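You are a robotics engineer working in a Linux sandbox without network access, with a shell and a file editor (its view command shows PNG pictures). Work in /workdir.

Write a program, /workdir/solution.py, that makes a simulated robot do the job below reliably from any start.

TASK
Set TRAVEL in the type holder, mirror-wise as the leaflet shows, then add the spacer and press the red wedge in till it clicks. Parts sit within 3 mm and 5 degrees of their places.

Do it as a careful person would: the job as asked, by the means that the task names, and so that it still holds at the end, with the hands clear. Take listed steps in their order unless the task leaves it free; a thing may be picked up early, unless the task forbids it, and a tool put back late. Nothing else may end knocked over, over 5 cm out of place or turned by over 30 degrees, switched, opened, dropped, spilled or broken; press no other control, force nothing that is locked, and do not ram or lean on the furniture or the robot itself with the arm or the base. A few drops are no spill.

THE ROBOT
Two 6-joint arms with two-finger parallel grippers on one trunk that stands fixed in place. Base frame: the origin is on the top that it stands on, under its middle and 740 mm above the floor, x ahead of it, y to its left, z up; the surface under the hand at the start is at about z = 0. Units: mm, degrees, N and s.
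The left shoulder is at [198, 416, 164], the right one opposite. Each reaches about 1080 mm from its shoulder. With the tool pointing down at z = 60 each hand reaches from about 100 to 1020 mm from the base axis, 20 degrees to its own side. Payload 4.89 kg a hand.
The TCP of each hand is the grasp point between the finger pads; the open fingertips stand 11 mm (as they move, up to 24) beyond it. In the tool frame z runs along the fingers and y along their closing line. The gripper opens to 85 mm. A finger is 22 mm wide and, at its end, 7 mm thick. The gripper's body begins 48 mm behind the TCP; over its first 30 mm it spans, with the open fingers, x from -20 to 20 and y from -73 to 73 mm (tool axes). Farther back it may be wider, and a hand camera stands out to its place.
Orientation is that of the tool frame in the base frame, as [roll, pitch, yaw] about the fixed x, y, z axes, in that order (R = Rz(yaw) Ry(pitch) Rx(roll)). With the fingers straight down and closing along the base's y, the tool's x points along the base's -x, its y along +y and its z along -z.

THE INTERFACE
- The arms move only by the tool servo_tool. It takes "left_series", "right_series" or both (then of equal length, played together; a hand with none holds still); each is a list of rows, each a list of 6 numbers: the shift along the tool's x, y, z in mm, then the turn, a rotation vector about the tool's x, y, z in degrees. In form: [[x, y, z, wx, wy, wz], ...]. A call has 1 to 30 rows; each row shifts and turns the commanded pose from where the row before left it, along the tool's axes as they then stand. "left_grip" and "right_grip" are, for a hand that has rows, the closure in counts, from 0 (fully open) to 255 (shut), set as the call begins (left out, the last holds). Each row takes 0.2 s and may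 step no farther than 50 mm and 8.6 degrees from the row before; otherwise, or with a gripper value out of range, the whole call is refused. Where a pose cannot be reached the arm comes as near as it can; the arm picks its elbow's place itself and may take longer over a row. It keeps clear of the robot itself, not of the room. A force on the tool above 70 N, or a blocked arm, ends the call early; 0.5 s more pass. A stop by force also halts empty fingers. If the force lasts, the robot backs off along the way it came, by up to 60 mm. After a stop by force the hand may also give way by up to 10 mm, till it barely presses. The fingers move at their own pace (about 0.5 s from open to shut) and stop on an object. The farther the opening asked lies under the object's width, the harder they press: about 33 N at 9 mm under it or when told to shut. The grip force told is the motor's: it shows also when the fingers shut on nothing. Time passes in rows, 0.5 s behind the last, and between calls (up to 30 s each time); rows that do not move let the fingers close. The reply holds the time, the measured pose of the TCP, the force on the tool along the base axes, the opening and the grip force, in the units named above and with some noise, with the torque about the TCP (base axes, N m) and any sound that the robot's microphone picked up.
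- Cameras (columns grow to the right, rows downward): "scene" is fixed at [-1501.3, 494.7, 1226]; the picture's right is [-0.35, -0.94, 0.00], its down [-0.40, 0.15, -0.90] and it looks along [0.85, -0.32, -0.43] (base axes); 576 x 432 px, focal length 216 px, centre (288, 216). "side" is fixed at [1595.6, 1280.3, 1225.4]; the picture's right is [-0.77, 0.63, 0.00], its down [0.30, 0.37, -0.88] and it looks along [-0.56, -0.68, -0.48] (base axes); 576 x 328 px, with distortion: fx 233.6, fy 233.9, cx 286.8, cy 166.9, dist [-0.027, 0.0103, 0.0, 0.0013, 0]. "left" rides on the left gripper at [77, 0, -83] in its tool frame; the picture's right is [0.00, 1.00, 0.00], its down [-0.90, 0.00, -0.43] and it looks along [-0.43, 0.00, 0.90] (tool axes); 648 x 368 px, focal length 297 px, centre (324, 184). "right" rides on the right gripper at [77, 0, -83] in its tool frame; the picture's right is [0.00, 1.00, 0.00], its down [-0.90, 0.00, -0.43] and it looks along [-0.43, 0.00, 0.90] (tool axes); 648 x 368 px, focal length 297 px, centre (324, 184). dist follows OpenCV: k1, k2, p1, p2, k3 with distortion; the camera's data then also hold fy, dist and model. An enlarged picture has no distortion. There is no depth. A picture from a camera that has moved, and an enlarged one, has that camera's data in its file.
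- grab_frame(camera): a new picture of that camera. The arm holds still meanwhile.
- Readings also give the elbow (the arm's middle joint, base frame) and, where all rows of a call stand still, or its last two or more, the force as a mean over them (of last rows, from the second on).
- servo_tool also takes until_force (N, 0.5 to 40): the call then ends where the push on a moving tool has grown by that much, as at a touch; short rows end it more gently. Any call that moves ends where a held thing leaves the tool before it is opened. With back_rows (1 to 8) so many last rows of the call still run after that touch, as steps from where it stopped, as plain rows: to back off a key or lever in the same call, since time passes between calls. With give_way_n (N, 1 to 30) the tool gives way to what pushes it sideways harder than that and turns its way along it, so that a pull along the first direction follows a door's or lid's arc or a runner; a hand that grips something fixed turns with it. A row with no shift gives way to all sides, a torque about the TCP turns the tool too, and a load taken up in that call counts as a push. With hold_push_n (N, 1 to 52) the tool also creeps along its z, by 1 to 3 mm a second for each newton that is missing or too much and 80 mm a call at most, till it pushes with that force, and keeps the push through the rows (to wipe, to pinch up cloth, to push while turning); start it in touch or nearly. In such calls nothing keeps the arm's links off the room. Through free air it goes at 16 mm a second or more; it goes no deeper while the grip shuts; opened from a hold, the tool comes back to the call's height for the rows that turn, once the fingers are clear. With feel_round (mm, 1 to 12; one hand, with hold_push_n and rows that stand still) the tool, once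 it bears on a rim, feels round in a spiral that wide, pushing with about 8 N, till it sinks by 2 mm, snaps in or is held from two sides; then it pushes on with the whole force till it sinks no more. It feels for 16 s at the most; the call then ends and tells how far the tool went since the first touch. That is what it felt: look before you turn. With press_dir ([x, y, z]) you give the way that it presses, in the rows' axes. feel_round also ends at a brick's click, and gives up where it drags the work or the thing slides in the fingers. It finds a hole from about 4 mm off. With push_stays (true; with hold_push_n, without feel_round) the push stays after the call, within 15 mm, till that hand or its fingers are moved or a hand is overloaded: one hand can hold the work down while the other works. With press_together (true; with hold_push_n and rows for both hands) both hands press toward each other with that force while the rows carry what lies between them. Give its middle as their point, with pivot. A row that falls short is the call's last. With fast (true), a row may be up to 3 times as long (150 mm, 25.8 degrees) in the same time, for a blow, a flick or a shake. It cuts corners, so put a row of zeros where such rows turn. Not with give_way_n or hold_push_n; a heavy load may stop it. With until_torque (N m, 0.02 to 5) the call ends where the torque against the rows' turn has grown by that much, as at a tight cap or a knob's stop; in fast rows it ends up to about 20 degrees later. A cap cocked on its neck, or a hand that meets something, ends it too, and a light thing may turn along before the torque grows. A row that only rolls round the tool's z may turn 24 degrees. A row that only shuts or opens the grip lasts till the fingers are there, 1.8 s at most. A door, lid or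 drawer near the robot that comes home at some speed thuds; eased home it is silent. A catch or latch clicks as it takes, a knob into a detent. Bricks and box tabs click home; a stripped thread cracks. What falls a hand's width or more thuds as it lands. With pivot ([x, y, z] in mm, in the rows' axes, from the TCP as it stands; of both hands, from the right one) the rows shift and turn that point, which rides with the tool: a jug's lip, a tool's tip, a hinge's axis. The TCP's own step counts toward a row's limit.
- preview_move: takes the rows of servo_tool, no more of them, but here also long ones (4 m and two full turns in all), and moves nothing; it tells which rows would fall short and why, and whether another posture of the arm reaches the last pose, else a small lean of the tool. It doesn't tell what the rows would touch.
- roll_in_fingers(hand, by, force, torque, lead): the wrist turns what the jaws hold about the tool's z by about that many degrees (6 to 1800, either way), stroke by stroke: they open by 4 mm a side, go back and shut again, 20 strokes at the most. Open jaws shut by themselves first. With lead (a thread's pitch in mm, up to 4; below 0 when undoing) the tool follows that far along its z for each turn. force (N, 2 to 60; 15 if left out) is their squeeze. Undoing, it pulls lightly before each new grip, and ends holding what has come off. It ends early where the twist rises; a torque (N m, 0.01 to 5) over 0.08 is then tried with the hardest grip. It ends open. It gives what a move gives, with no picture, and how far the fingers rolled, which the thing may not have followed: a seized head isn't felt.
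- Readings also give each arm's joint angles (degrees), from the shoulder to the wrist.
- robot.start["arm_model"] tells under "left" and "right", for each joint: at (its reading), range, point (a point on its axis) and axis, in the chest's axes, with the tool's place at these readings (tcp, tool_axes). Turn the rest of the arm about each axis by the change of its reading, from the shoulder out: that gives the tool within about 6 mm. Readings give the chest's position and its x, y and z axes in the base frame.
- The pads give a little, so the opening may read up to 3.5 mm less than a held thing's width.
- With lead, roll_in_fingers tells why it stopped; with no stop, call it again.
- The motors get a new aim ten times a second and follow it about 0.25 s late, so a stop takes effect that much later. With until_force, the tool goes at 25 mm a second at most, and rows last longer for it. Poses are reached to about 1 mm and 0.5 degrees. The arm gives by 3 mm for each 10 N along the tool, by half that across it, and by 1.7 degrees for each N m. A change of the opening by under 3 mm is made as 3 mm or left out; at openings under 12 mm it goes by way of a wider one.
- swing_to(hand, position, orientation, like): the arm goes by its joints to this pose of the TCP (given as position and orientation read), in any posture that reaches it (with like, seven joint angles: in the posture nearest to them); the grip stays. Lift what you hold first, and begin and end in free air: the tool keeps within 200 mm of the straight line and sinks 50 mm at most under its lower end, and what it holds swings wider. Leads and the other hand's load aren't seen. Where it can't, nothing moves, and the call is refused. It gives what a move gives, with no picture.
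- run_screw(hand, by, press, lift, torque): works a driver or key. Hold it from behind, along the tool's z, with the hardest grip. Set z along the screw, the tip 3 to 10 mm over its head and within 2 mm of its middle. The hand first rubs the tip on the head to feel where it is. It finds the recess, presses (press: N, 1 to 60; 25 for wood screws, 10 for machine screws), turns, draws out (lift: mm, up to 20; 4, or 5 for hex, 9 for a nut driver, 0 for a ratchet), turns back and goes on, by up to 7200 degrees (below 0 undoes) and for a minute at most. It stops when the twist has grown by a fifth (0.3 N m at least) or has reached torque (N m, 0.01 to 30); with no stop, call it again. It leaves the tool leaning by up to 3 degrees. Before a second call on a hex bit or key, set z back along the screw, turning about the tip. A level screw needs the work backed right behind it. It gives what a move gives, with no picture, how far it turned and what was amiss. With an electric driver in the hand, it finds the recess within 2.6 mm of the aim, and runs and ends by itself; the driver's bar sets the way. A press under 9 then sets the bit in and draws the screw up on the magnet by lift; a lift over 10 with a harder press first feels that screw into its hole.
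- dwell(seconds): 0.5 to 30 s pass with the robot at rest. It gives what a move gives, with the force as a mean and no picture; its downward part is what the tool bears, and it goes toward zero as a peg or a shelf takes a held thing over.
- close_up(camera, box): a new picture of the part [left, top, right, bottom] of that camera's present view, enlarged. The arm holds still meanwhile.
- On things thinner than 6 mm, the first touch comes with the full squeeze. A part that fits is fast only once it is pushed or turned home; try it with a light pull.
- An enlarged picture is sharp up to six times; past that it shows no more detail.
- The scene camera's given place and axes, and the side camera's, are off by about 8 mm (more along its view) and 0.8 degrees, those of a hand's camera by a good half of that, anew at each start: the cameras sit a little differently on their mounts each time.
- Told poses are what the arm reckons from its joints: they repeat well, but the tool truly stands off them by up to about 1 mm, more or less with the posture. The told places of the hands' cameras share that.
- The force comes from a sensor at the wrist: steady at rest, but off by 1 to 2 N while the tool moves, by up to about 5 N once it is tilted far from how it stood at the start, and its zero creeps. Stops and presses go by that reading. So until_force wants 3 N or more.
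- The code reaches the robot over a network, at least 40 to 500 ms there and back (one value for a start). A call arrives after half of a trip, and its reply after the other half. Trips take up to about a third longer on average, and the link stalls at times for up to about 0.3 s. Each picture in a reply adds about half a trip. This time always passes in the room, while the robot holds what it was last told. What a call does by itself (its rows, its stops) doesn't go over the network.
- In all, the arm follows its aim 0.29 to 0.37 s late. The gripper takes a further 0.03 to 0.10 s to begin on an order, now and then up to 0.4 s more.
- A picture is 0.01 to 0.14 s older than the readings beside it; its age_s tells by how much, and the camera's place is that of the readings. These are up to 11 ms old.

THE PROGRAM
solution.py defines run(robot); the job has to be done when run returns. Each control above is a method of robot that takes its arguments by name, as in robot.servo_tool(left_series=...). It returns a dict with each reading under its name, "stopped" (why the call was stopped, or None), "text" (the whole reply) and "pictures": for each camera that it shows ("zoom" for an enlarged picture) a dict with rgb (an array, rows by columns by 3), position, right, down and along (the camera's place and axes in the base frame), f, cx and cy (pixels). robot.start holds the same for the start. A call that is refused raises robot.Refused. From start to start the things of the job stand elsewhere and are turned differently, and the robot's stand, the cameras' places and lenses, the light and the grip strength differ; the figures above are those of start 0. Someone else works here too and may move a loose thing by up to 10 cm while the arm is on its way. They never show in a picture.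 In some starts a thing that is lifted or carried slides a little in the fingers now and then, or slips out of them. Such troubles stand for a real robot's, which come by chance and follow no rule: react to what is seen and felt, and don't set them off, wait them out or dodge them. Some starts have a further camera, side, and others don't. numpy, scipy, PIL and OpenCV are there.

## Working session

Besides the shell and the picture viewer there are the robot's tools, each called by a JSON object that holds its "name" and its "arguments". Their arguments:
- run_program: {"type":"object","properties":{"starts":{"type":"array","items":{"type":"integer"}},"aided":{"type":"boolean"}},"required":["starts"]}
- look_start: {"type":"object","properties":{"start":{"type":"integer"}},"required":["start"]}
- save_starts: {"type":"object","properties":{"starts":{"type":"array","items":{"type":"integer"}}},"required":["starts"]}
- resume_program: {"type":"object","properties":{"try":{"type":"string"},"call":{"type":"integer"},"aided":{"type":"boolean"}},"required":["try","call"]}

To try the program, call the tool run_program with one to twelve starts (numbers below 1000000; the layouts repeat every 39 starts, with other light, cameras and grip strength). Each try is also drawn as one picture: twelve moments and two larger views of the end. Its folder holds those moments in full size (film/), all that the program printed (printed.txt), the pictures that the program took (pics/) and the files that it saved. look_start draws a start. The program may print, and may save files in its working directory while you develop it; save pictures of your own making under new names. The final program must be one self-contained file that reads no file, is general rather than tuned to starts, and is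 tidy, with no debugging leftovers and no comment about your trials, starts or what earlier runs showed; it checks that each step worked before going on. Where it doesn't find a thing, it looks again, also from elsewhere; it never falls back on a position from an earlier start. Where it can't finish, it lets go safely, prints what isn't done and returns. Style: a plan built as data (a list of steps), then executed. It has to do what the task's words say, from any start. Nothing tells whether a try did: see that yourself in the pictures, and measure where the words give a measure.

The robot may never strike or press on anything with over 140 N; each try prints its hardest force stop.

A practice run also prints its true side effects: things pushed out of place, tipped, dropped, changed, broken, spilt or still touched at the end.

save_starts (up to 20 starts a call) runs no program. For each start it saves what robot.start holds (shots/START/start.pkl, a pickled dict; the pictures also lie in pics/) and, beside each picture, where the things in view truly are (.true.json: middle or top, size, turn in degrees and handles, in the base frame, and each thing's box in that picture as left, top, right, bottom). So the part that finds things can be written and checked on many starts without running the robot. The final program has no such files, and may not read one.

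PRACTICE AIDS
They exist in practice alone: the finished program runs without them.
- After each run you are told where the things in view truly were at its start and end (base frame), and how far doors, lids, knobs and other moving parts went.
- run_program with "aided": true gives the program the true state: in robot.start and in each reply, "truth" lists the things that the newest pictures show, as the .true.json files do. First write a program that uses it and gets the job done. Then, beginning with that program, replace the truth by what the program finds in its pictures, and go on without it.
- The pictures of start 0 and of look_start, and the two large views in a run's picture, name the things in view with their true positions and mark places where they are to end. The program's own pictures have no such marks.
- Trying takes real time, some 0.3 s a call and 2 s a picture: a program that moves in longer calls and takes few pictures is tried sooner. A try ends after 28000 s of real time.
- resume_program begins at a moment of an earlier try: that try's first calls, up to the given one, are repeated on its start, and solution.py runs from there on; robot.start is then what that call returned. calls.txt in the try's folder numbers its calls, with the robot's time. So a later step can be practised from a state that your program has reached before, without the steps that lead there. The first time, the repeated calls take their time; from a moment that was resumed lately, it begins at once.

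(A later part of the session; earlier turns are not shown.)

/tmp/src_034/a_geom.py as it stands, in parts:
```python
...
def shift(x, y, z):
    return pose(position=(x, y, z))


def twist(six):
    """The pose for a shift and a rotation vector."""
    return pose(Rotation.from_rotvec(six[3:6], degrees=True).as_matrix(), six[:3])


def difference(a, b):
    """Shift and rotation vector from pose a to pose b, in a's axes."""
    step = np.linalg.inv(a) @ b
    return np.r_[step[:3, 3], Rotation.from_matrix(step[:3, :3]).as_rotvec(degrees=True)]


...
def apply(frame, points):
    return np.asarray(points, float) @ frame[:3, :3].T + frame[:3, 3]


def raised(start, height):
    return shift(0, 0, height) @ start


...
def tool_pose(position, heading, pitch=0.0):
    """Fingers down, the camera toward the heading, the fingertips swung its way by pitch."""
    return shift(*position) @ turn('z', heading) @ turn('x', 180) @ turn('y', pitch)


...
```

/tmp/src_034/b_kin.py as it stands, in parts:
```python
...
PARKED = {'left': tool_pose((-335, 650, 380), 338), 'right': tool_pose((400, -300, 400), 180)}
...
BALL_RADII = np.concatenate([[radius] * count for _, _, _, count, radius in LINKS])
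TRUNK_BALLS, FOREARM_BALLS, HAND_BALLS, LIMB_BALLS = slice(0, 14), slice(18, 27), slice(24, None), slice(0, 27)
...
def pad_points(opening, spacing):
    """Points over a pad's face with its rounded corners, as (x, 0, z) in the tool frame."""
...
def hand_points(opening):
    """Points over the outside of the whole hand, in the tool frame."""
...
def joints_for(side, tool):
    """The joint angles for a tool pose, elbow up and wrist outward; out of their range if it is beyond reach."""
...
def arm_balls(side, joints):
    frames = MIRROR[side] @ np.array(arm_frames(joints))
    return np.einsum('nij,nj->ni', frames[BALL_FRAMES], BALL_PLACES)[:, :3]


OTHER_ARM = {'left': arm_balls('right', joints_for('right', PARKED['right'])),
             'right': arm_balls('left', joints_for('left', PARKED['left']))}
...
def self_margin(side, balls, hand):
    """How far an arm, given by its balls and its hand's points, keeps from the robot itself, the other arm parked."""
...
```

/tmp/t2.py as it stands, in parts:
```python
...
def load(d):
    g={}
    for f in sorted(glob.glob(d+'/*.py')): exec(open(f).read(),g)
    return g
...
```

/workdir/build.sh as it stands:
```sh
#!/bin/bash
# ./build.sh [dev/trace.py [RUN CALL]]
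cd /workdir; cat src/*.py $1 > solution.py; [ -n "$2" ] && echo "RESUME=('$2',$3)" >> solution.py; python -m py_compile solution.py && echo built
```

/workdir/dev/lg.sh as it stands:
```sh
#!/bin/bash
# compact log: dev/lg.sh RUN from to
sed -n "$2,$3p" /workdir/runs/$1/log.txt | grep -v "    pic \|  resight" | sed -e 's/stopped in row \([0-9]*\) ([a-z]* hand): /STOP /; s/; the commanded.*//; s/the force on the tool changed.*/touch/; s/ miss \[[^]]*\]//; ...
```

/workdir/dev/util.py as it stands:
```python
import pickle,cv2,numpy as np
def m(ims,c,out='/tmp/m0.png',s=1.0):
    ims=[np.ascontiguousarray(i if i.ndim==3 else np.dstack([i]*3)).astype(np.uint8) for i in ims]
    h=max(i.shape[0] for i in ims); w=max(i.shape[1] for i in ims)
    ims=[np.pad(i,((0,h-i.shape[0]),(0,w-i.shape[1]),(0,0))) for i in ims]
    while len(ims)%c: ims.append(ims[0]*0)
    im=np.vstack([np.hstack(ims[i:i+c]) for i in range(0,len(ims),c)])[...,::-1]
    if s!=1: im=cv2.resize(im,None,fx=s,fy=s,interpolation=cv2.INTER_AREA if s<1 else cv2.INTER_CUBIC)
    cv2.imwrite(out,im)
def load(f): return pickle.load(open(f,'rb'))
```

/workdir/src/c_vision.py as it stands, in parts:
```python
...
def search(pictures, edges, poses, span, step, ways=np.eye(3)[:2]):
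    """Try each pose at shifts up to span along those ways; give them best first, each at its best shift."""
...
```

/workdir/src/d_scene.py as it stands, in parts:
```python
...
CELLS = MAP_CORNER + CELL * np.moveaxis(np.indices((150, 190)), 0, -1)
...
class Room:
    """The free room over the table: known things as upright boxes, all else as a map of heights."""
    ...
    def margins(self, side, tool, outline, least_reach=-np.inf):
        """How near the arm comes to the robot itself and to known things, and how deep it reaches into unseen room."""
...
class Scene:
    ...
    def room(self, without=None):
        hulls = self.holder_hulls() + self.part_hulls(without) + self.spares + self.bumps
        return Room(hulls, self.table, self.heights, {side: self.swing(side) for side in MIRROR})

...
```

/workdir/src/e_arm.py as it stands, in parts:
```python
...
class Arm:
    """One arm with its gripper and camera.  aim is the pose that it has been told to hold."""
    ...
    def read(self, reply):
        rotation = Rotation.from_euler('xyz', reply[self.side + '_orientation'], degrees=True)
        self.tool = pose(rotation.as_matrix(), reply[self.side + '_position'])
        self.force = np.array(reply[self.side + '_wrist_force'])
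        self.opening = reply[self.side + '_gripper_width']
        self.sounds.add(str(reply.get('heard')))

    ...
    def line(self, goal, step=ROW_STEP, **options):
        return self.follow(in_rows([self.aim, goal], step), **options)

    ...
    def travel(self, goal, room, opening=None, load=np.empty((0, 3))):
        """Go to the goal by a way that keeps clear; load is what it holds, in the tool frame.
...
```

```bash
cd /workdir; ls dev; grep -l preview_move dev/* | head; for f in $(grep -l preview_move dev/*.py | head -2); do echo "== $f"; cat $f | head -70; done
```

```text
arm0.py
cal1.pkl
cal10.pkl
cal13.pkl
cal19.pkl
cal23.pkl
cal24.pkl
cal27.pkl
cal3.pkl
cal35.pkl
cal7.pkl
confirms.pkl
drop.py
ed.py
env.py
explore1.py
explore2.py
explore3.py
explore4.py
explore5.py
explore6.py
explore7.py
fit_mast.py
fit_reach.py
fit_reach2.py
fit_reach3.py
fit_self.py
fit_self2.py
gather1.py
glyphs.pkl
lg.sh
lib.py
look1.py
lq.pkl
m1.py
m2.py
m3.py
m4.py
m5.py
m6.py
meas.py
mk_scenes.py
mk_spots.py
mkset.py
mont.py
phys1.py
phys2.py
phys3.py
phys4.py
probe2.py
probe3.py
probe4.py
probe5.py
reach.pkl
scenes.pkl
self.pkl
show.py
spots.pkl
t_all.py
t_cal.py
t_chart.py
t_fore.py
t_held.py
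t_held2.py
t_held3.py
t_holder.py
t_inspect.py
t_kin.py
t_leg.py
t_map.py
t_match.py
t_match2.py
t_parts.py
t_plan.py
t_reach.py
t_resight.py
t_spots.py
t_views.py
tr.sh
trace.py
trace_drop.py
util.py
x32.pkl
x32b.pkl
dev/explore3.py
dev/explore5.py
dev/explore6.py
dev/probe2.py
dev/probe3.py
dev/probe4.py
dev/probe5.py
== dev/explore3.py
def run(robot):
    L = Arm(robot, 'left')
    def st(tag, rep): print(tag, rep['time_s'], rep['left_position'], rep['left_orientation'], rep['left_wrist_force'], rep['left_gripper_width'], rep['left_grip_force'], rep['stopped'])
    L.move([300, 800, 200], down(180))
    for i in range(3): st('still', still(L))
    st('dwell', robot.dwell(seconds=1))
    for d in ([0.3,0,0],[0.3,0,0],[0.3,0,0],[-0.3,0,0],[-0.3,0,0],[0,0.3,0],[0,0.3,0],[0,-0.3,0],[0,-0.3,0],[0,0,.3],[0,0,-.3],[0,20,0],[0,-20,0],[0,-20,0],[0,20,0]):
        st(str(d), robot.servo_tool(left_series=[d + [0, 0, 0]]))
    for d in ([.2,0,0],[.2,0,0],[-.2,0,0],[0,0,.2],[0,0,-.2]):
        st('rot' + str(d), robot.servo_tool(left_series=[[0, 0, 0] + d]))
    still(L)
    for g in (0, 60, 120, 160, 180, 200, 255):
        st('grip %d' % g, still(L, 1, left_grip=g))
        L.move([300, 800, 40], down(180))
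        rep = L.move([300, 800, 0], down(180), step=2, until_force=4)
        st('touch', rep)
        if g == 0: print(rep['text'])
        rep = still(L, 3); st('after', rep)
        if g == 255: print(rep['text'])
        L.move([300, 800, 60], down(180))
        if g in (0, 120, 180, 255):
            shot(L, 'fing%d' % g, [162, 184, 486, 368])
    still(L, 1, left_grip=0)
    L.move([300, 800, 150], down(180))
    L.move([376, 594, 150], down(180))
    H = np.array([300, 335, 40.])
    print(robot.preview_move(left_series=L.rows([213, 352, 30], down(180), n=4))['text'])
    for yaw, pitch, off, z in ((180, 25, 0, 110), (180, 0, 10, 110), (225, 10, 0, 110), (270, 10, 0, 110), (270, 0, 10, 90), (135, 10, 0, 110), (90, 10, 0, 110), (90, 0, 10, 90), (90, -15, -30, 110)):
        R = down(yaw, pitch)
        L.move([300 - off * R[0, 0], 335 - off * R[1, 0], z], R)
        shot(L, 'h')
        zoom(L, 'hz', H + [0, -50, 0], 3); zoom(L, 'hz', H + [0, 50, 0], 3)
        zoom(L, 'w', [213, 352, 5], 6)
        zoom(L, 'sp', [375, 273, 10], 6)
    pickle.dump(PICS, open('pics3.pkl', 'wb'))
== dev/explore5.py
import re
def run(robot):
    L = Arm(robot, 'left'); Rr = Arm(robot, 'right')
    L.move([*L.p[:2], 380]); L.move([300, 700, 380]); L.move([270, 700, 150], grip=170)
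    out = []
    def probe(A, p0, p, R):
        # to p0 first, then straight to p in short rows
        keep = A.p, A.R
        rows = A.rows(p0, R, n=4); A.p, A.R = np.array(p0, float), R
        rows += A.rows(p, R, n=26); A.p, A.R = keep
        t = robot.preview_move(**{A.side + '_series': rows})['text']
        out.append((list(p0), list(p), R, t))
        mm = re.search(r'row (\d+)', t)
        return (int(mm.group(1)) if mm else 31), t
    e = np.array([np.cos(.9), np.sin(.9), 0]); B = np.array([60, 420, 0.])
    for z, tilt in ((35, 0), (63, 0), (110, 0), (63, 20), (63, -20), (55, 38), (55, -38)):
        line = []
        for rel in range(0, 360, 30):
            yaw = np.degrees(.9) + rel
            k, t = probe(L, B + 360 * e + [0, 0, z], B + 100 * e + [0, 0, z], down(yaw, tilt))
            line.append('%4d' % (360 - (k - 5) * 10) if k > 4 else '  --')
        print(z, '%3d' % tilt, *line)
    pickle.dump(out, open('probe.pkl', 'wb'))
    for i in (0, 3, 6, 9, 12, 15, 40): print(re.sub(r'row (\d+, )+', 'row ..', out[i][3]))
```

```bash
cd /workdir; cat dev/probe5.py; cat dev/fit_reach3.py | head -50; cat dev/t_all.py; cat dev/mk_scenes.py; cat runs/037_start115/calls.txt | sed -n 520,530p | cut -c1-150
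```

```text
def run(robot):
    np.set_printoptions(suppress=True,precision=1,linewidth=200)
    L = Arm(robot, 'left'); R = Arm(robot, 'right'); room=Scene().room()
    def E(pos,eul): return pose(Rotation.from_euler('xyz',eul,degrees=True).as_matrix(),pos)
    def up(A, z): A.line(raised(A.aim, z - A.aim[2, 3]))
    up(L, 400); up(R, 400); R.travel(PARKED['right'],room)
    print([j['range'] for j in robot.start['arm_model']['left']['joints']] if 'joints' in robot.start['arm_model']['left'] else str(robot.start['arm_model']['left'])[:900])
    L.travel(E([330,400,110],[180,10,90]),room,17)
    for goal in (E([270,346,100],[180,10,90]),E([270,366,100],[180,10,90]),E([270,366,63],[180,10,90]),E([270,366,150],[180,10,90])):
        poses=in_rows([L.aim,goal],8)
        rows=[difference(p, q).tolist() for p, q in zip([L.aim]+poses, poses)]
        print('PREVIEW',robot.preview_move(left_series=rows)['text'][:500])
        r=robot.servo_tool(left_series=rows); L.read(r); L.aim=L.tool
        print(difference(goal,L.tool),r['left_joint angles'],joints_for('left',goal),r['stopped'],[l for l in r['text'].split('\n') if not l.startswith(('left_','right_','chest','time'))])
        L.line(E([330,400,110],[180,10,90]))
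import pickle,re,collections
exec(open('src/a_geom.py').read()); exec(open('src/b_kin.py').read())
np.set_printoptions(suppress=True,linewidth=170,precision=1)
data,LJ=pickle.load(open('dev/reach.pkl','rb'))
S=[]
for side,poses,k,why in data:
    for i in range(6,min(k,30)+1):
        j=joints_for(side,poses[i])
        if j is None or j[1]<-50: continue
        bad=(i==k)
        if bad and 'meet' not in why: continue
        if not bad and i<k-2 and i%5: continue
        S.append((side,j,bad,poses[i],why))
def frames(side,j): return [MIRROR[side]@f for f in arm_frames(j)]
F=np.array([frames(s,j) for s,j,*_ in S]); bad=np.array([s[2] for s in S]); right=np.array([s[0]=='right' for s in S])
FL=np.array(frames('left',LJ))[None]
def ap(F,p): return F[...,:3,:3]@np.array(p,float)+F[...,:3,3]
LINKS=[('column',0,(0,0,-140),(0,0,0),4,80),('shoulder',0,(0,50,0),(0,155,0),3,80),('upper',1,(0,137,-370),(0,137,-60),7,65),('elbow',1,(0,0,0),(0,150,0),4,65),
 ('fore',2,(0,7,-330),(0,7,-60),6,45),('wrist',2,(0,0,0),(0,134,0),3,60),('grip',3,(0,0,-280),(0,0,-100),5,55),('cam',3,(80,0,-100),(80,0,-100),1,20),('fing',3,(0,0,-50),(0,0,0),2,40)]
def pts(F): return np.stack([ap(F[:,f],p) for n,f,a,b,c,r in LINKS for p in np.linspace(a,b,c)],1)
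idx=np.concatenate([[i]*l[4] for i,l in enumerate(LINKS)])
P=pts(F); PL=pts(FL)
n=len(LINKS)
Dself=np.full((len(F),n,n),999.); Doth=Dself.copy()
for a in range(n):
    for b in range(n):
        if a<3 and b>4: Dself[:,a,b]=np.linalg.norm(P[:,idx==a,None]-P[:,None,idx==b],axis=-1).min((1,2))
        Doth[right,a,b]=np.linalg.norm(PL[:,idx==a,None]-P[right][:,None,idx==b],axis=-1).min((1,2))
def gaps(q,detail=False):
    r=q[:n]; rr=r[:,None]+r[None]
    pole=(np.hypot(P[...,0]-q[n],P[...,1])-r[idx]-q[n+1])
    pole=np.where(P[...,2]<q[n+2],pole,999).min(1)
    G=np.c_[(Dself-rr).reshape(len(F),-1),(Doth-rr).reshape(len(F),-1),pole]
    return G if detail else G.min(1)
q0=np.array([l[5] for l in LINKS]+[0,40,900.])
def res(q):
    g=gaps(q); return np.r_[np.where(bad,np.maximum(g,0)*2,np.maximum(-g,0)),(q-q0)*.25]
r=least_squares(res,q0,loss='soft_l1',f_scale=3); q=r.x; print(q)
g=gaps(q); G=gaps(q,True)
def nm(i): return 'pole' if i==2*n*n else ('self' if i<n*n else 'oth')+':'+LINKS[i%(n*n)//n][0]+'-'+LINKS[i%n][0]
for s,mk in (('left',~right),('right',right)):
    print(s,'bad gap pct',np.percentile(g[bad&mk],[5,50,80,90,95,100]),'ok',np.percentile(g[~bad&mk],[0,1,5,10]))
print(collections.Counter(nm(i) for i in G.argmin(1)[bad]))
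for i in np.where(bad&(g>8))[0][:25]: print(S[i][0],S[i][3][:3,3],S[i][1],round(g[i]),nm(G[i].argmin()),S[i][4][-12:])
print('too strict')
for i in np.where(~bad&(g<-15))[0][:25]: print(S[i][0],S[i][3][:3,3],S[i][1],round(g[i]),nm(G[i].argmin()))
exec(open('/workdir/dev/env.py').read())
for k,(run,s) in sorted(load('/workdir/dev/scenes.pkl').items()):
    sc=Scene(); sc.holder,sc.spares,sc.case,sc.heights,sc.bare=[s[x] for x in 'holder spares case heights bare'.split()]; sc.places={PN[n]:v for n,v in s['places'].items()}
    side='left'; out=[]; t=time.time()
    for part in PS:
        o=''
        for _ in range(5):
            P=Planner(sc,part,side,[]); mv=P.next_move()
            if not mv: o+='NONE'; break
            side=mv.side; o+='%s%d'%(side[0],CARES.index(P.care))
            if mv.goal is None: o+=':%d'%mv.grasp.cost; break
            sc.places[part]=mv.goal
        sc.places[part]=sc.holder@part.place; out.append(o)
    try: x=Planner(sc,part,side,[]); side,tool=x.press(apply(sc.places[part],(0,0,22))); out.append('press %s%d'%(side[0],CARES.index(x.care)))
    except Trouble as e: out.append(str(e))
    print(k,*out,flush=True)
import pickle,glob
out={}
for f in sorted(glob.glob('/workdir/runs/0[23]*/trace.pkl')):
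    run=f.split('/')[-2]; d=pickle.load(open(f,'rb'))
    if 'snaps' not in d or int(run[:3])<28: continue
    s=next((s for s in (pickle.loads(d['snaps'][c]) for c in sorted(d['snaps'])) if s['flat']['surveyed'] and len(s['places'])==8),None)
    if s: out[int(run.split('start')[1])%39]=(run,s)
pickle.dump(out,open('/workdir/dev/scenes.pkl','wb')); print(len(out),sorted(out))
520 1299.4 s servo_tool
521 1299.7 s grab_frame
522 1300.2 s close_up
523 1337.3 s servo_tool
524 1338.8 s servo_tool
525 1346.3 s servo_tool
526 1349.9 s servo_tool
527 1351.2 s servo_tool
528 1382.7 s servo_tool
529 1384.0 s servo_tool
530 1390.3 s servo_tool
```

```bash
cd /workdir; cat > dev/probe6.py <<'E'


def run(robot):
    import pickle, re
    rng=np.random.default_rng(1); out=[]
    L = Arm(robot, 'left'); R = Arm(robot, 'right'); room=Room([],0,np.full(CELLS.shape[:2],-300.),dict(left=180,right=180))
    def probe(A,centre,phis,r0,r1,n):
        k=0
        while k<n:
            phi=rng.uniform(*phis); lean=rng.choice([0,15,25,35,45,55]); off=rng.uniform(-50,50) if lean else rng.uniform(0,360); z=rng.choice([3,3,3,20,53,53])
            flip=rng.random()<0.4
            tool=tool_pose((0,0,0),phi+off+180*flip,lean if flip else -lean)
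            tips=apply(tool,pad_points(22,1.0)); low=tips[tips[:,2]<tips[:,2].min()+.1].mean(0)
            e=np.array([np.cos(np.radians(phi)),np.sin(np.radians(phi)),0])
            poses=[shift(*(np.r_[centre,z]+e*r-low))@tool for r in np.linspace(r0,r1,26)]
            if room.margins(A.side,poses[0],hand_points(22)).reach<5: continue
            top=raised(poses[0],150)
            lead=[A.aim,A.aim@twist(difference(A.aim,top)*.33),A.aim@twist(difference(A.aim,top)*.66),top,raised(poses[0],70)]
            seq=lead+poses
            t=robot.preview_move(**{A.side+'_series':[difference(a,b).tolist() for a,b in zip(seq,seq[1:])]})['text']
            out.append(dict(side=A.side,centre=centre,phi=phi,lean=lean,off=off,z=z,flip=flip,poses=poses,text=t,r=np.linspace(r0,r1,26),opening=A.opening)); k+=1
    R.line(raised(R.aim,60)); R.travel(tool_pose((300,330,200),0),room,22)
    probe(R,(60,420),(-95,30),170,70,220)
    R.travel(PARKED['right'],room); L.travel(tool_pose((300,200,220),180),room,22)
    probe(L,(60,420),(-120,120),170,70,200)
    probe(L,(0,0),(-20,150),130,30,120)
    pickle.dump(out,open('probe6.pkl','wb'))
    for o in out[:4]+out[220:223]+out[420:423]: print(o['text'][:420])
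E
./build.sh dev/probe6.py
```

```text
built
```

{"name": "resume_program", "arguments": {"try": "037_start115", "call": 526, "aided": true}}

```text
start 115: the program ran to its end; ended at 1552 s after 547 calls; force stops 0; side effects: none; picture: runs/039_start115/film.png
truly, at the start (base frame, mm): brass letter t type middle [244.0, 727.0, 17.0], turned -123.0 degrees; brass letter r type middle [212.0, 598.0, 17.0], turned 57.0 degrees; brass letter a type middle [316.0, 681.0, 17.0], turned 57.0 degrees; brass letter v type middle [221.0, 692.0, 17.0], turned -123.0 degrees; brass letter e type middle [294.0, 645.0, 17.0], turned -123.0 degrees; brass letter l type middle [280.0, 704.0, 17.0], turned -33.0 degrees; steel spacer middle [276.0, 349.0, 10.0], turned -131.0 degrees; passport cover middle [310.0, 135.0, 5.0], turned -94.0 degrees; foil order slip middle [435.0, 130.0, 0.0], turned -96.0 degrees; wooden palm middle [320.0, -113.0, 57.0], turned -90.0 degrees; palm block middle [320.0, -118.0, 15.0], turned -90.0 degrees; brass letter n type middle [257.0, 669.0, 17.0], turned -123.0 degrees; finger block middle [185.0, -85.0, 10.0], turned -90.0 degrees; type case middle [246.0, 651.0, 6.0], turned -123.0 degrees; brass letter w type middle [199.0, 656.0, 17.0], turned 57.0 degrees; brass letter p type middle [235.0, 633.0, 17.0], turned -123.0 degrees
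truly, at the end (base frame, mm): brass letter t type middle [220.0, 390.0, 38.0], turned -90.0 degrees; brass letter r type middle [220.0, 406.0, 38.0], turned -90.0 degrees; brass letter a type middle [220.0, 422.0, 38.0], turned -90.0 degrees; brass letter v type middle [220.0, 439.0, 38.0], turned -90.0 degrees; brass letter e type middle [220.0, 455.0, 38.0], turned -90.0 degrees; brass letter l type middle [167.0, 406.0, 9.0], turned -171.0 degrees; passport cover middle [311.0, 134.0, 5.0], turned -94.0 degrees; foil order slip middle [435.0, 130.0, 0.0], turned -96.0 degrees; foil stamp leaflet middle [495.0, 439.0, 133.0], turned -89.0 degrees; wooden palm middle [320.0, -113.0, 57.0], turned -90.0 degrees; finger block middle [184.0, -84.0, 10.0], turned -90.0 degrees; palm block middle [320.0, -118.0, 15.0], turned -90.0 degrees; marble plinth middle [225.0, -320.0, 66.0], turned -90.0 degrees; brass letter k type middle [249.0, 575.0, 17.0], turned -33.0 degrees
right hand would fall short: row 19, 20, 21, 22, 23, 24, 25, 26, 27, 28, 29, 30 (row 19: the arm would meet the robot's body; short by 5.0 mm and 0.0 degrees; no clear posture reaches the last pose from here)
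right hand would fall short: row 22, 23, 24, 25, 26, 27, 28, 29, 30 (row 22: the arm would meet the robot's body; short by 4.0 mm and 0.0 degrees; no clear posture reaches the last pose from here)
right hand would fall short: row 11, 12, 13, 14, 15, 16, 17, 18, 19, 20, 21, 22, 23, 24, 25, 26, 27, 28, 29, 30 (row 11: the arm would meet the robot's body; short by 4.0 mm and 0.0 degrees; no clear posture reaches the last pose from here)
right hand would fall short: row 17, 18, 19, 20, 21, 22, 23, 24, 25, 26, 27, 28, 29, 30 (row 17: the arm would meet the robot's body; short by 3.0 mm and 0.0 degrees; no clear posture reaches the last pose from here)
left hand would fall short: row 2, 3, 4, 5, 6, 7, 8, 9, 10, 11, 12, 13, 14, 15, 16, 17, 18, 19, 20, 21, 22, 23, 24, 25, 26, 27, 28, 29, 30 (row 2: the arm would meet the robot's body; short by 152.0 mm and 31.0 degrees; no clear posture reaches the last pose from here)
left hand would fall short: row 19, 20, 21, 22, 23, 24, 25, 26, 27, 28, 29, 30 (row 19: the arm would meet the robot's body; short by 4.0 mm and 0.0 degrees; no clear posture reaches the last pose from here)
left hand would fall short: row 3, 4, 5, 6, 7, 8, 9, 10, 11, 12, 13, 14, 15, 16, 17, 18, 19, 20, 21, 22, 23, 24, 25, 26, 27, 28, 29, 30 (row 3: joint 6 at its end (1 is at the shoulder); short by 33.0 mm and 20.0 degrees; no clear posture reaches the last pose from here)
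left hand would fall short: row 20, 21, 22, 23, 24, 25, 26, 27, 28, 29, 30 (row 20: the arm would meet the robot's body; short by 5.0 mm and 0.0 degrees; no clear posture reaches the last pose from here)
left hand would fall short: row 23, 24, 25, 26, 27, 28, 29, 30 (row 23: the arm would meet the robot's body; short by 6.0 mm and 0.0 degrees; no clear posture reaches the last pose from here)
left hand would fall short: row 3, 4, 5, 6, 7, 8, 9, 10, 11, 12, 13, 14, 15, 16, 17, 18, 19, 20, 21, 22, 23, 24, 25, 26, 27, 28, 29, 30 (row 3: joint 6 at its end (1 is at the shoulder); short by 69.0 mm and 25.0 degrees; no clear posture reaches the last pose from here)
```

```bash
cd /workdir; cp runs/039_start115/probe6.pkl dev/; cat > dev/fit6.py <<'E'
exec(open('/workdir/dev/env.py').read())
import re
D=load('/workdir/dev/probe6.pkl'); S=[]
for o in D:
    mm=re.search(r'\(row (\d+): ([^;]*); short by ([\d.]+)',o['text'])
    if not mm: print('none',o['text'][:80]); continue
    k=int(mm.group(1))-5
    if k<1 or 'meet' not in mm.group(2): continue
    short=min(float(mm.group(3)),4)
    lim=shift(*(o['poses'][k-1][:3,3]-o['poses'][k][:3,3])*short/4)@o['poses'][k]
    o['lim']=lim; o['rl']=o['r'][k]+short; S.append(o)
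E
cat > /tmp/a.py <<'E'
exec(open('/workdir/dev/fit6.py').read())
for key in (('right',(60,420)),('left',(60,420)),('left',(0,0))):
    T=[o for o in S if (o['side'],o['centre'])==key]; print(key,len(T))
    for z in (3,20,53):
      for flip in (False,True):
        print(' z',z,'flip',flip,*['| %d: %s'%(lean,np.percentile([o['rl'] for o in T if o['z']==z and o['lean']==lean and o['flip']==flip] or [0],[0,50,100]).round().astype(int)) for lean in (0,15,25,35,45,55)])
    mg=np.array([self_margin(o['side'],arm_balls(o['side'],joints_for(o['side'],o['lim'])),apply(o['lim'],hand_points(22))) for o in T])
    print('  model margin at limit',np.percentile(mg,[0,5,25,50,75,95,100]))
E
python /tmp/a.py
```

```text
('right', (60, 420)) 142
 z 3 flip False | 0: [138 150 154] | 15: [106 118 138] | 25: [102 110 130] | 35: [ 98 106 122] | 45: [ 98 108 114] | 55: [ 90 102 106]
 z 3 flip True | 0: [130 130 130] | 15: [0 0 0] | 25: [126 126 126] | 35: [0 0 0] | 45: [0 0 0] | 55: [0 0 0]
 z 20 flip False | 0: [146 146 146] | 15: [113 114 122] | 25: [110 114 122] | 35: [110 110 110] | 45: [122 122 122] | 55: [118 118 118]
 z 20 flip True | 0: [0 0 0] | 15: [0 0 0] | 25: [0 0 0] | 35: [0 0 0] | 45: [0 0 0] | 55: [0 0 0]
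 z 53 flip False | 0: [134 142 146] | 15: [110 118 126] | 25: [110 118 125] | 35: [110 118 126] | 45: [114 118 122] | 55: [106 118 125]
 z 53 flip True | 0: [126 134 142] | 15: [0 0 0] | 25: [118 118 118] | 35: [0 0 0] | 45: [0 0 0] | 55: [0 0 0]
  model margin at limit [-17.97 -13.71  -5.79  -1.36   4.26  12.89  17.44]
('left', (60, 420)) 120
 z 3 flip False | 0: [0 0 0] | 15: [0 0 0] | 25: [126 141 162] | 35: [ 97 108 118] | 45: [ 98 102 110] | 55: [ 90  98 109]
 z 3 flip True | 0: [0 0 0] | 15: [0 0 0] | 25: [130 138 158] | 35: [105 118 158] | 45: [ 94 102 118] | 55: [ 90 100 106]
 z 20 flip False | 0: [0 0 0] | 15: [0 0 0] | 25: [122 124 126] | 35: [126 126 126] | 45: [118 120 121] | 55: [110 110 110]
 z 20 flip True | 0: [0 0 0] | 15: [0 0 0] | 25: [134 134 134] | 35: [118 128 154] | 45: [126 126 126] | 55: [106 118 122]
 z 53 flip False | 0: [0 0 0] | 15: [154 160 162] | 25: [130 130 133] | 35: [118 122 126] | 45: [117 118 122] | 55: [114 116 118]
 z 53 flip True | 0: [0 0 0] | 15: [161 162 162] | 25: [126 130 134] | 35: [110 126 154] | 45: [114 118 126] | 55: [113 116 122]
  model margin at limit [-25.48 -17.    -9.1   -2.49   1.85  12.59  17.21]
('left', (0, 0)) 91
 z 3 flip False | 0: [74 92 94] | 15: [66 69 74] | 25: [66 68 74] | 35: [62 70 70] | 45: [62 64 66] | 55: [58 65 66]
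 z 3 flip True | 0: [77 88 90] | 15: [70 70 70] | 25: [62 66 73] | 35: [66 68 70] | 45: [61 62 70] | 55: [62 66 66]
 z 20 flip False | 0: [118 118 118] | 15: [70 70 70] | 25: [0 0 0] | 35: [77 77 77] | 45: [77 78 78] | 55: [0 0 0]
 z 20 flip True | 0: [78 78 78] | 15: [0 0 0] | 25: [0 0 0] | 35: [70 72 74] | 45: [0 0 0] | 55: [0 0 0]
 z 53 flip False | 0: [54 70 94] | 15: [50 56 58] | 25: [57 58 58] | 35: [50 50 50] | 45: [49 54 58] | 55: [46 46 50]
 z 53 flip True | 0: [61 84 97] | 15: [69 69 69] | 25: [54 56 58] | 35: [58 58 58] | 45: [49 54 54] | 55: [0 0 0]
  model margin at limit [-16.7  -14.06 -10.23  -6.03  -0.98   5.14  10.63]
```

```bash
cd /workdir; cat > /tmp/a.py <<'E'
exec(open('/workdir/dev/fit6.py').read())
im=np.full((700,1400,3),255,np.uint8)
cols={0:(0,0,0),15:(128,128,128),25:(0,0,255),35:(0,160,0),45:(255,128,0),55:(255,0,0)}
for o in S:
    for j,back in enumerate((0,12)):
        p=apply(o['lim'],(0,0,back)); r=np.hypot(*(p[:2]-o['centre']))
        cv2.circle(im,(int(r*4)+700*j,int(600-p[2]*5)),3,cols[o['lean']],-1 if o['side']=='right' else 1)
for j in (0,1):
  for r in range(0,171,20): cv2.line(im,(r*4+700*j,0),(r*4+700*j,700),(220,220,220),1); cv2.putText(im,str(r),(r*4+700*j,690),0,.4,(0,0,0))
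for z in range(0,120,20): cv2.line(im,(0,600-z*5),(1400,600-z*5),(220,220,220),1); cv2.putText(im,str(z),(0,600-z*5),0,.4,(0,0,0))
cv2.imwrite('/tmp/m0.png',im[...,::-1])
E
python /tmp/a.py
```

```text
(no output)
```

View /tmp/m0.png

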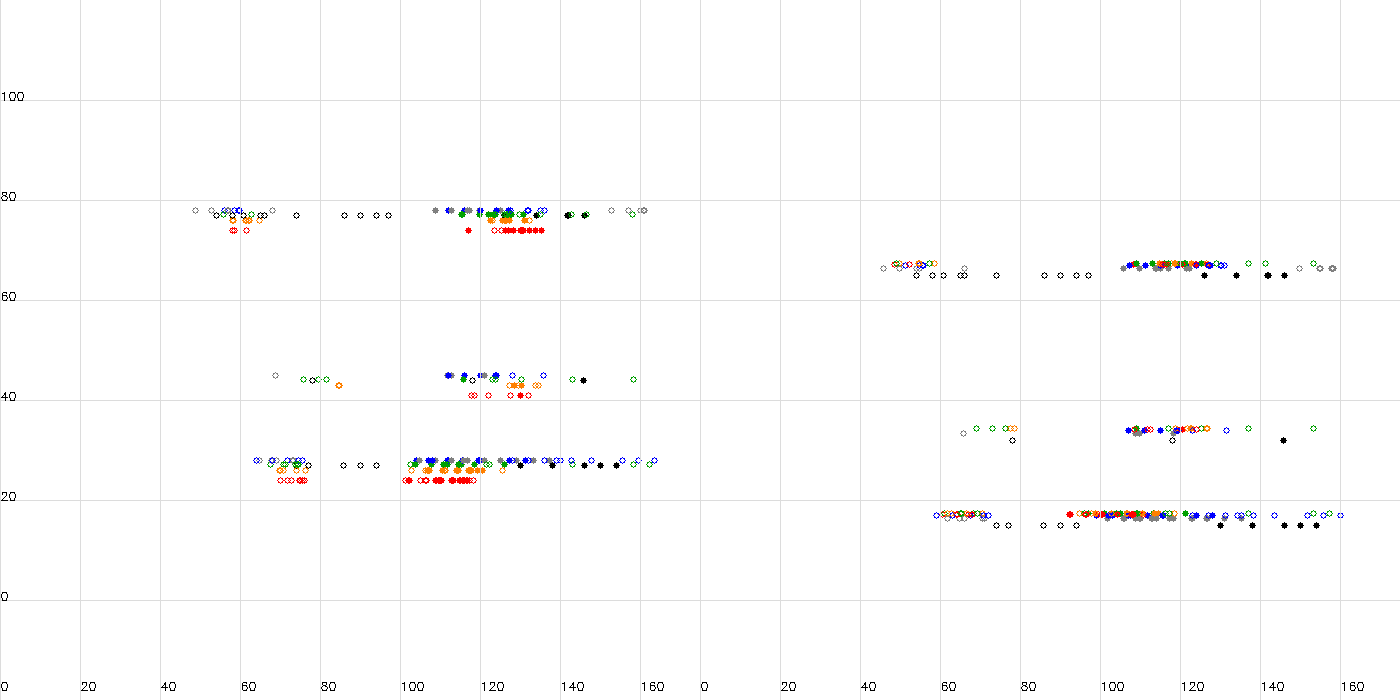

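```bash
cd /workdir; cat > /tmp/a.py <<'E'
exec(open('/workdir/dev/fit6.py').read())
H=hand_points(22)
T=[o for o in S if o['centre']==(60,420) and o['lean']>=35 and not o['flip']]
Z=np.array([0,15,30,50,75,110,160])
P=[apply(o['lim'],H[H[:,2]>-50])-np.r_[o['centre'],0] for o in T]
def g(q): return np.array([(np.hypot(p[:,0],p[:,1])-np.interp(p[:,2],Z,q)).min() for p in P])
q=least_squares(lambda q:np.r_[g(q),np.diff(q,2)*.1],np.full(len(Z),95.),loss='soft_l1').x; r=g(q); print(q,np.percentile(r,[0,5,25,50,75,95,100]))
for lo in range(-120,120,15):
    x=[(v,o['z']) for v,o in zip(r,T) if lo<=o['phi']<lo+15]; print(lo,'low',np.round([v for v,z in x if z==3]),'high',np.round([v for v,z in x if z>3]))
for lo in range(-50,50,20): print('off',lo,np.round(np.median([v for v,o in zip(r,T) if lo<=o['off']<lo+20]),1))
T=[o for o in S if o['centre']==(0,0) and o['lean']>=15]
P=[apply(o['lim'],H[H[:,2]>-50]) for o in T]
def g(q): return np.array([(np.hypot(p[:,0]-q[-1],p[:,1])-np.interp(p[:,2],Z,q[:-1])).min() for p in P])
q=least_squares(lambda q:np.r_[g(q),np.diff(q[:-1],2)*.1],np.r_[np.full(len(Z),45.),0],loss='soft_l1').x; r=g(q); print(q,np.percentile(r,[0,5,25,50,75,95,100]))
print({o['opening'] for o in S})
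E
python /tmp/a.py
```

```text
[ 52.64  75.09  96.51  99.21 102.74 102.81 101.63] [-12.85  -6.31  -2.05  -0.03   2.43   5.69   7.37]
-120 low [4.] high [-1.]
-105 low [ 2. -1.] high [-5.  2.  5.]
-90 low [ 2. -1. -4. -5.] high [ -2.  -2.  -1. -10.]
-75 low [ 1. -1.  5. -0.  1.  4.  1. -5.] high [ 1.  3.  5. -1.  7. -4.  5.]
-60 low [ 3.  3.  1. -0. -0.] high [ 2. -1.  1.  7.  5.  6.  3.  3.  6.]
-45 low [-7. -0.  3.  2.  4.  0. -0.] high [-4. -5.  2.  2. -6.  6.]
-30 low [-1. -1. -4. -5. -1. -5.] high [ -2. -13. -12.  -1.]
-15 low [-5. -4. -4. -1. -3. -8.  6. -0.] high [-2. -1. -2. -4.  0.  2.]
0 low [ 0. -1.  0.  3.  1.  1.  1. -2. -1.  3.] high [2. 5.]
15 low [ 0. -0.] high []
30 low [] high []
45 low [] high []
60 low [] high []
75 low [] high []
90 low [] high []
105 low [] high []
off -50 -0.3
off -30 -0.9
off -10 2.4
off 10 -0.8
off 30 1.3
[36.35 39.21 55.56 40.19 31.37 35.81 42.59 -0.18] [-3.57 -2.91 -0.98 -0.04  0.94  2.19  3.35]
{21.2, 22.0}
```

```bash
cd /workdir; cat > /tmp/a.py <<'E'
exec(open('/workdir/dev/fit6.py').read())
H=hand_points(22)
def terms(o,T):
    side=o['side']; balls=arm_balls(side,joints_for(side,T)); hand=apply(T,H); radii=BALL_RADII
    own = cdist(balls[HAND_BALLS], balls[TRUNK_BALLS]) - radii[HAND_BALLS, None] - radii[TRUNK_BALLS]
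    other = cdist(balls, OTHER_ARM[side]) - radii[:, None] - radii
    h=[(cdist(hand, arm[TRUNK_BALLS]) - (radii[TRUNK_BALLS] - 6)).min() for arm in (balls, OTHER_ARM[side])]
    x,y,z=hand.T
    mast = np.hypot(x - np.interp(z, (70, 700), (6, -142)), y) - np.interp(z, (55, 100), (49, 14))
    r=np.hypot(x-60,np.abs(y)-420)
    return dict(own=own[:-2].min(),ownf=own[-2:,1:].min(),ownf0=own[-2:,0].min(),oth=other[:-2].min(),othf=other[-2:,1:].min(),othf0=other[-2:,0].min(),ht=min(h),mast=mast.min(),
        foot=np.maximum(r-np.interp(z,(5,30,60),(66,97,102)),z-120).min(),old=self_margin(side,balls,hand))
for key in (('right',(60,420)),('left',(60,420)),('left',(0,0))):
    print(key)
    for z in (3,53):
      for lean in (0,15,25,35,45,55):
        T=[terms(o,o['lim']) for o in S if (o['side'],o['centre'])==key and o['z']==z and o['lean']==lean]
        if len(T)>2: print(' z',z,'lean',lean,len(T),*['%s %d..%d'%(k,min(t[k] for t in T),np.percentile([t[k] for t in T],75)) for k in T[0] if min(t[k] for t in T)<25])
E
python /tmp/a.py
```

```text
('right', (60, 420))
 z 3 lean 0 8 oth -11..4 othf 12..32 othf0 12..32 ht -1..13 foot -18..-13 old -11..2
 z 3 lean 15 21 oth -11..2 othf -4..14 othf0 -12..7 ht -4..13 foot -11..-3 old -12..0
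 z 3 lean 25 14 oth 0..9 othf -5..8 othf0 -13..0 ht -1..19 foot -9..0 old -13..-1
 z 3 lean 35 12 oth 10..18 othf -5..6 othf0 -14..-1 ht 7..17 foot -5..1 old -14..-1
 z 3 lean 45 12 oth 14..23 othf -2..7 othf0 -11..0 ht 8..14 foot -4..0 old -11..0
 z 3 lean 55 13 oth 20..30 othf -5..6 othf0 -15..-2 ht 3..11 foot -8..0 old -15..-2
 z 53 lean 0 5 oth -15..-8 othf 8..24 othf0 18..33 ht -2..3 foot -6..4 old -15..-8
 z 53 lean 15 10 oth -10..2 othf -8..2 othf0 3..13 ht -2..7 foot -16..-3 old -10..2
 z 53 lean 25 9 oth -1..20 othf -5..2 othf0 6..13 ht -17..27 foot -12..0 old -17..2
 z 53 lean 35 7 oth 15..27 othf -2..7 othf0 8..18 ht 15..26 foot -12..-1 old -2..7
 z 53 lean 45 6 othf 4..9 othf0 15..19 ht 21..29 foot -6..1 old 4..9
 z 53 lean 55 10 othf 0..15 othf0 9..24 ht 14..29 foot -13..1 old 0..15
('left', (60, 420))
 z 3 lean 25 13 own -15..1 ownf 17..43 ownf0 10..37 ht -21..36 foot 1..16 old -21..0
 z 3 lean 35 13 own -17..1 ownf -6..11 ownf0 -15..4 ht -25..17 foot -8..4 old -25..-3
 z 3 lean 45 15 own -1..20 ownf -5..4 ownf0 -15..-3 ht -13..12 foot -9..1 old -15..-6
 z 3 lean 55 17 own 3..29 ownf -6..6 ownf0 -16..-2 ht -7..12 foot -12..0 old -16..-2
 z 53 lean 15 8 own -2..3 ownf 16..35 ht 4..8 foot 19..35 old -2..3
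 z 53 lean 25 10 own -8..-2 ownf 9..16 ownf0 20..26 ht -19..11 foot -2..11 old -19..-2
 z 53 lean 35 14 own -7..8 ownf -2..14 ownf0 9..32 ht -21..16 foot -10..12 old -21..6
 z 53 lean 45 7 own -1..26 ownf 0..9 ownf0 15..21 ht -6..30 foot -3..3 old -6..9
 z 53 lean 55 6 own 14..40 ownf 4..12 ownf0 15..21 ht 12..29 foot -8..1 old 4..12
('left', (0, 0))
 z 3 lean 0 10 mast -3..5 old -3..5
 z 3 lean 15 6 mast -9..4 old -9..4
 z 3 lean 25 7 mast -7..-5 old -7..-5
 z 3 lean 35 10 own 13..163 mast -10..1 old -10..1
 z 3 lean 45 5 mast -11..-8 old -11..-8
 z 3 lean 55 8 own 11..168 mast -12..-8 old -12..-8
 z 53 lean 0 14 mast -15..-1 old -15..-1
 z 53 lean 15 5 mast -11..-6 old -11..-6
 z 53 lean 25 4 mast -16..-11 old -16..-11
 z 53 lean 45 8 mast -14..-11 old -14..-11
 z 53 lean 55 3 mast -3..-1 old -3..-1
```

```bash
cd /workdir; n=$(grep -n "TROUBLE recover" runs/038_start120/log.txt | head -1 | cut -d: -f1); dev/lg.sh 038_start120 $((n-16)) $((n+34)) | grep -v STEP; grep -n "STEP set the wedge" runs/038_start120/log.txt | sed -n 6,10p;  grep -n "STEP set the spacer" runs/038_start122/log.txt; grep -n "STEP set the L" runs/037_start115/log.txt | head -8
```

```text
1663.3 send right 1 -> [158.1 349.3 109.8][-179.6 -44.9 -164.7] F [0 0.2 0.3] w 29.5 
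1663.3 advance wedge
1713.9 next_move -> [right,[138.6 355.8 8.3][90 0 15.5],G([21.2 18.6 11 ][-90 0 150] w22 c48),[430 251 8.4][90 0 0]]
1713.9 pick wedge [138.6 355.8 8.3][90 0 15.5] G([21.2 18.6 11 ][-90 0 150] w22 c48)
1728.3 send right 1 open 30.0 {'uf': 10} -> [158 349.3 109.8][-179.5 -45 -164.8] F [-0.5 0 0.3] w 29.5 
1729.8 send right 10 open 30.0 -> [174.7 332.6 86.7][179.9 -31.7 -164.5] F [0.3 -0.5 -0.7] w 29.5 
1730.6 send right 2 open 30.0 {'uf': 10} -> [165.6 345.1 79.5][179.8 -30.6 -164.5] F [0.3 -0.4 -0.2] w 29.5 
1731.1 confirms pic141 wedge Fit([138.6 356.1 8.4][90 0 15.5] 0.93 36) True 
1731.8 send right 3 -> [165.4 346.4 59.6][179.7 -30.6 -164.4] F [0.1 -0.3 0.2] w 29.5 
1731.8 TROUBLE set the wedge the arm fell short of its aim
1731.8 recover 
1732.3 send right 4 -> [165.2 346.4 64.5][179.7 -30.5 -164.4] F [0.1 -0.4 -0.2] w 29.5 
1732.3 TROUBLE recover the arm fell short of its aim
1732.3 recover 
1732.8 send right 4 -> [165.2 346.4 64.5][179.7 -30.6 -164.4] F [0.2 -0.3 0 ] w 29.5 
1732.8 TROUBLE recover the arm fell short of its aim
1732.8 recover 
1733.3 send right 4 -> [165.2 346.4 64.5][179.7 -30.6 -164.4] F [0.2 -0.2 -0.2] w 29.5 
1733.3 TROUBLE recover the arm fell short of its aim
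1733.3 recover 
1733.8 send right 4 -> [165.2 346.4 64.5][179.7 -30.6 -164.4] F [0 -0.2 -0.2] w 29.5 
1733.8 TROUBLE recover the arm fell short of its aim
1733.8 leave 
1734.2 send right 3 -> [165.2 346.4 64.5][179.7 -30.6 -164.4] F [0.1 -0.4 -0.4] w 29.5 
1734.2 TROUBLE let go the arm fell short of its aim
1734.2 advance wedge
1787.7 next_move -> [right,[138.6 356.1 8.4][90 0 15.5],G([21.2 18.6 11 ][90 0 -30] w22 c48),[430 251 8.4][90 0 0]]
1787.7 pick wedge [138.6 356.1 8.4][90 0 15.5] G([21.2 18.6 11 ][90 0 -30] w22 c48)
1803.2 send right 1 open 30.0 {'uf': 10} -> [165.2 346.4 64.5][179.7 -30.6 -164.4] F [0.2 -0.3 -0.5] w 29.5 
1803.7 send right 1 -> [165.2 346.4 64.5][179.7 -30.6 -164.4] F [0.2 -0.3 -0.3] w 29.5 
1807.8 send right 1 open 30.0 {'uf': 10} -> [165.2 346.4 64.5][179.7 -30.6 -164.4] F [0.1 -0.2 -0.4] w 29.5 
1811.2 send right 30 open 30.0 -> [173.3 312.4 153.5][168.9 28 -6.7] F [-0.1 -0.2 0 ] w 29.5 
1811.8 send right 2 open 30.0 -> [165.8 338.9 122.4][176.3 29.4 8 ] F [0.1 -0.6 -0.4] w 29.5 
1812.9 send right 2 open 30.0 {'uf': 10} -> [162.1 351.2 92.6][-179.9 29.9 15.4] F [0 -0.5 0.3] w 29.5 
1812.9 TROUBLE set the wedge the arm cannot get there
1812.9 recover 
1813.5 send right 2 -> [162.2 351 110.7][-179.9 29.9 15.4] F [-0.2 0.1 -0.1] w 29.5 
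1813.5 leave 
1814.1 send right 2 -> [162.2 351.2 150.1][-179.9 29.9 15.4] F [-0.2 -0.3 -0.3] w 29.5 
716: 640.0 STEP set the wedge call 331
767: 731.9 STEP set the wedge call 355
779: 794.1 STEP set the wedge call 360
794: 866.2 STEP set the wedge call 368
809: 940.6 STEP set the wedge call 376
503: 538.2 STEP set the spacer call 253
527: 564.0 STEP set the spacer call 266
547: 579.8 STEP set the spacer call 276
592: 694.0 STEP set the spacer call 296
630: 796.9 STEP set the spacer call 321
778: 819.6 STEP set the L call 424
809: 856.5 STEP set the L call 442
834: 881.5 STEP set the L call 455
898: 945.0 STEP set the L call 490
922: 965.8 STEP set the L call 502
959:1074.5 STEP set the L call 527
970:1178.0 STEP set the L call 531
979:1310.9 STEP set the L call 533
```

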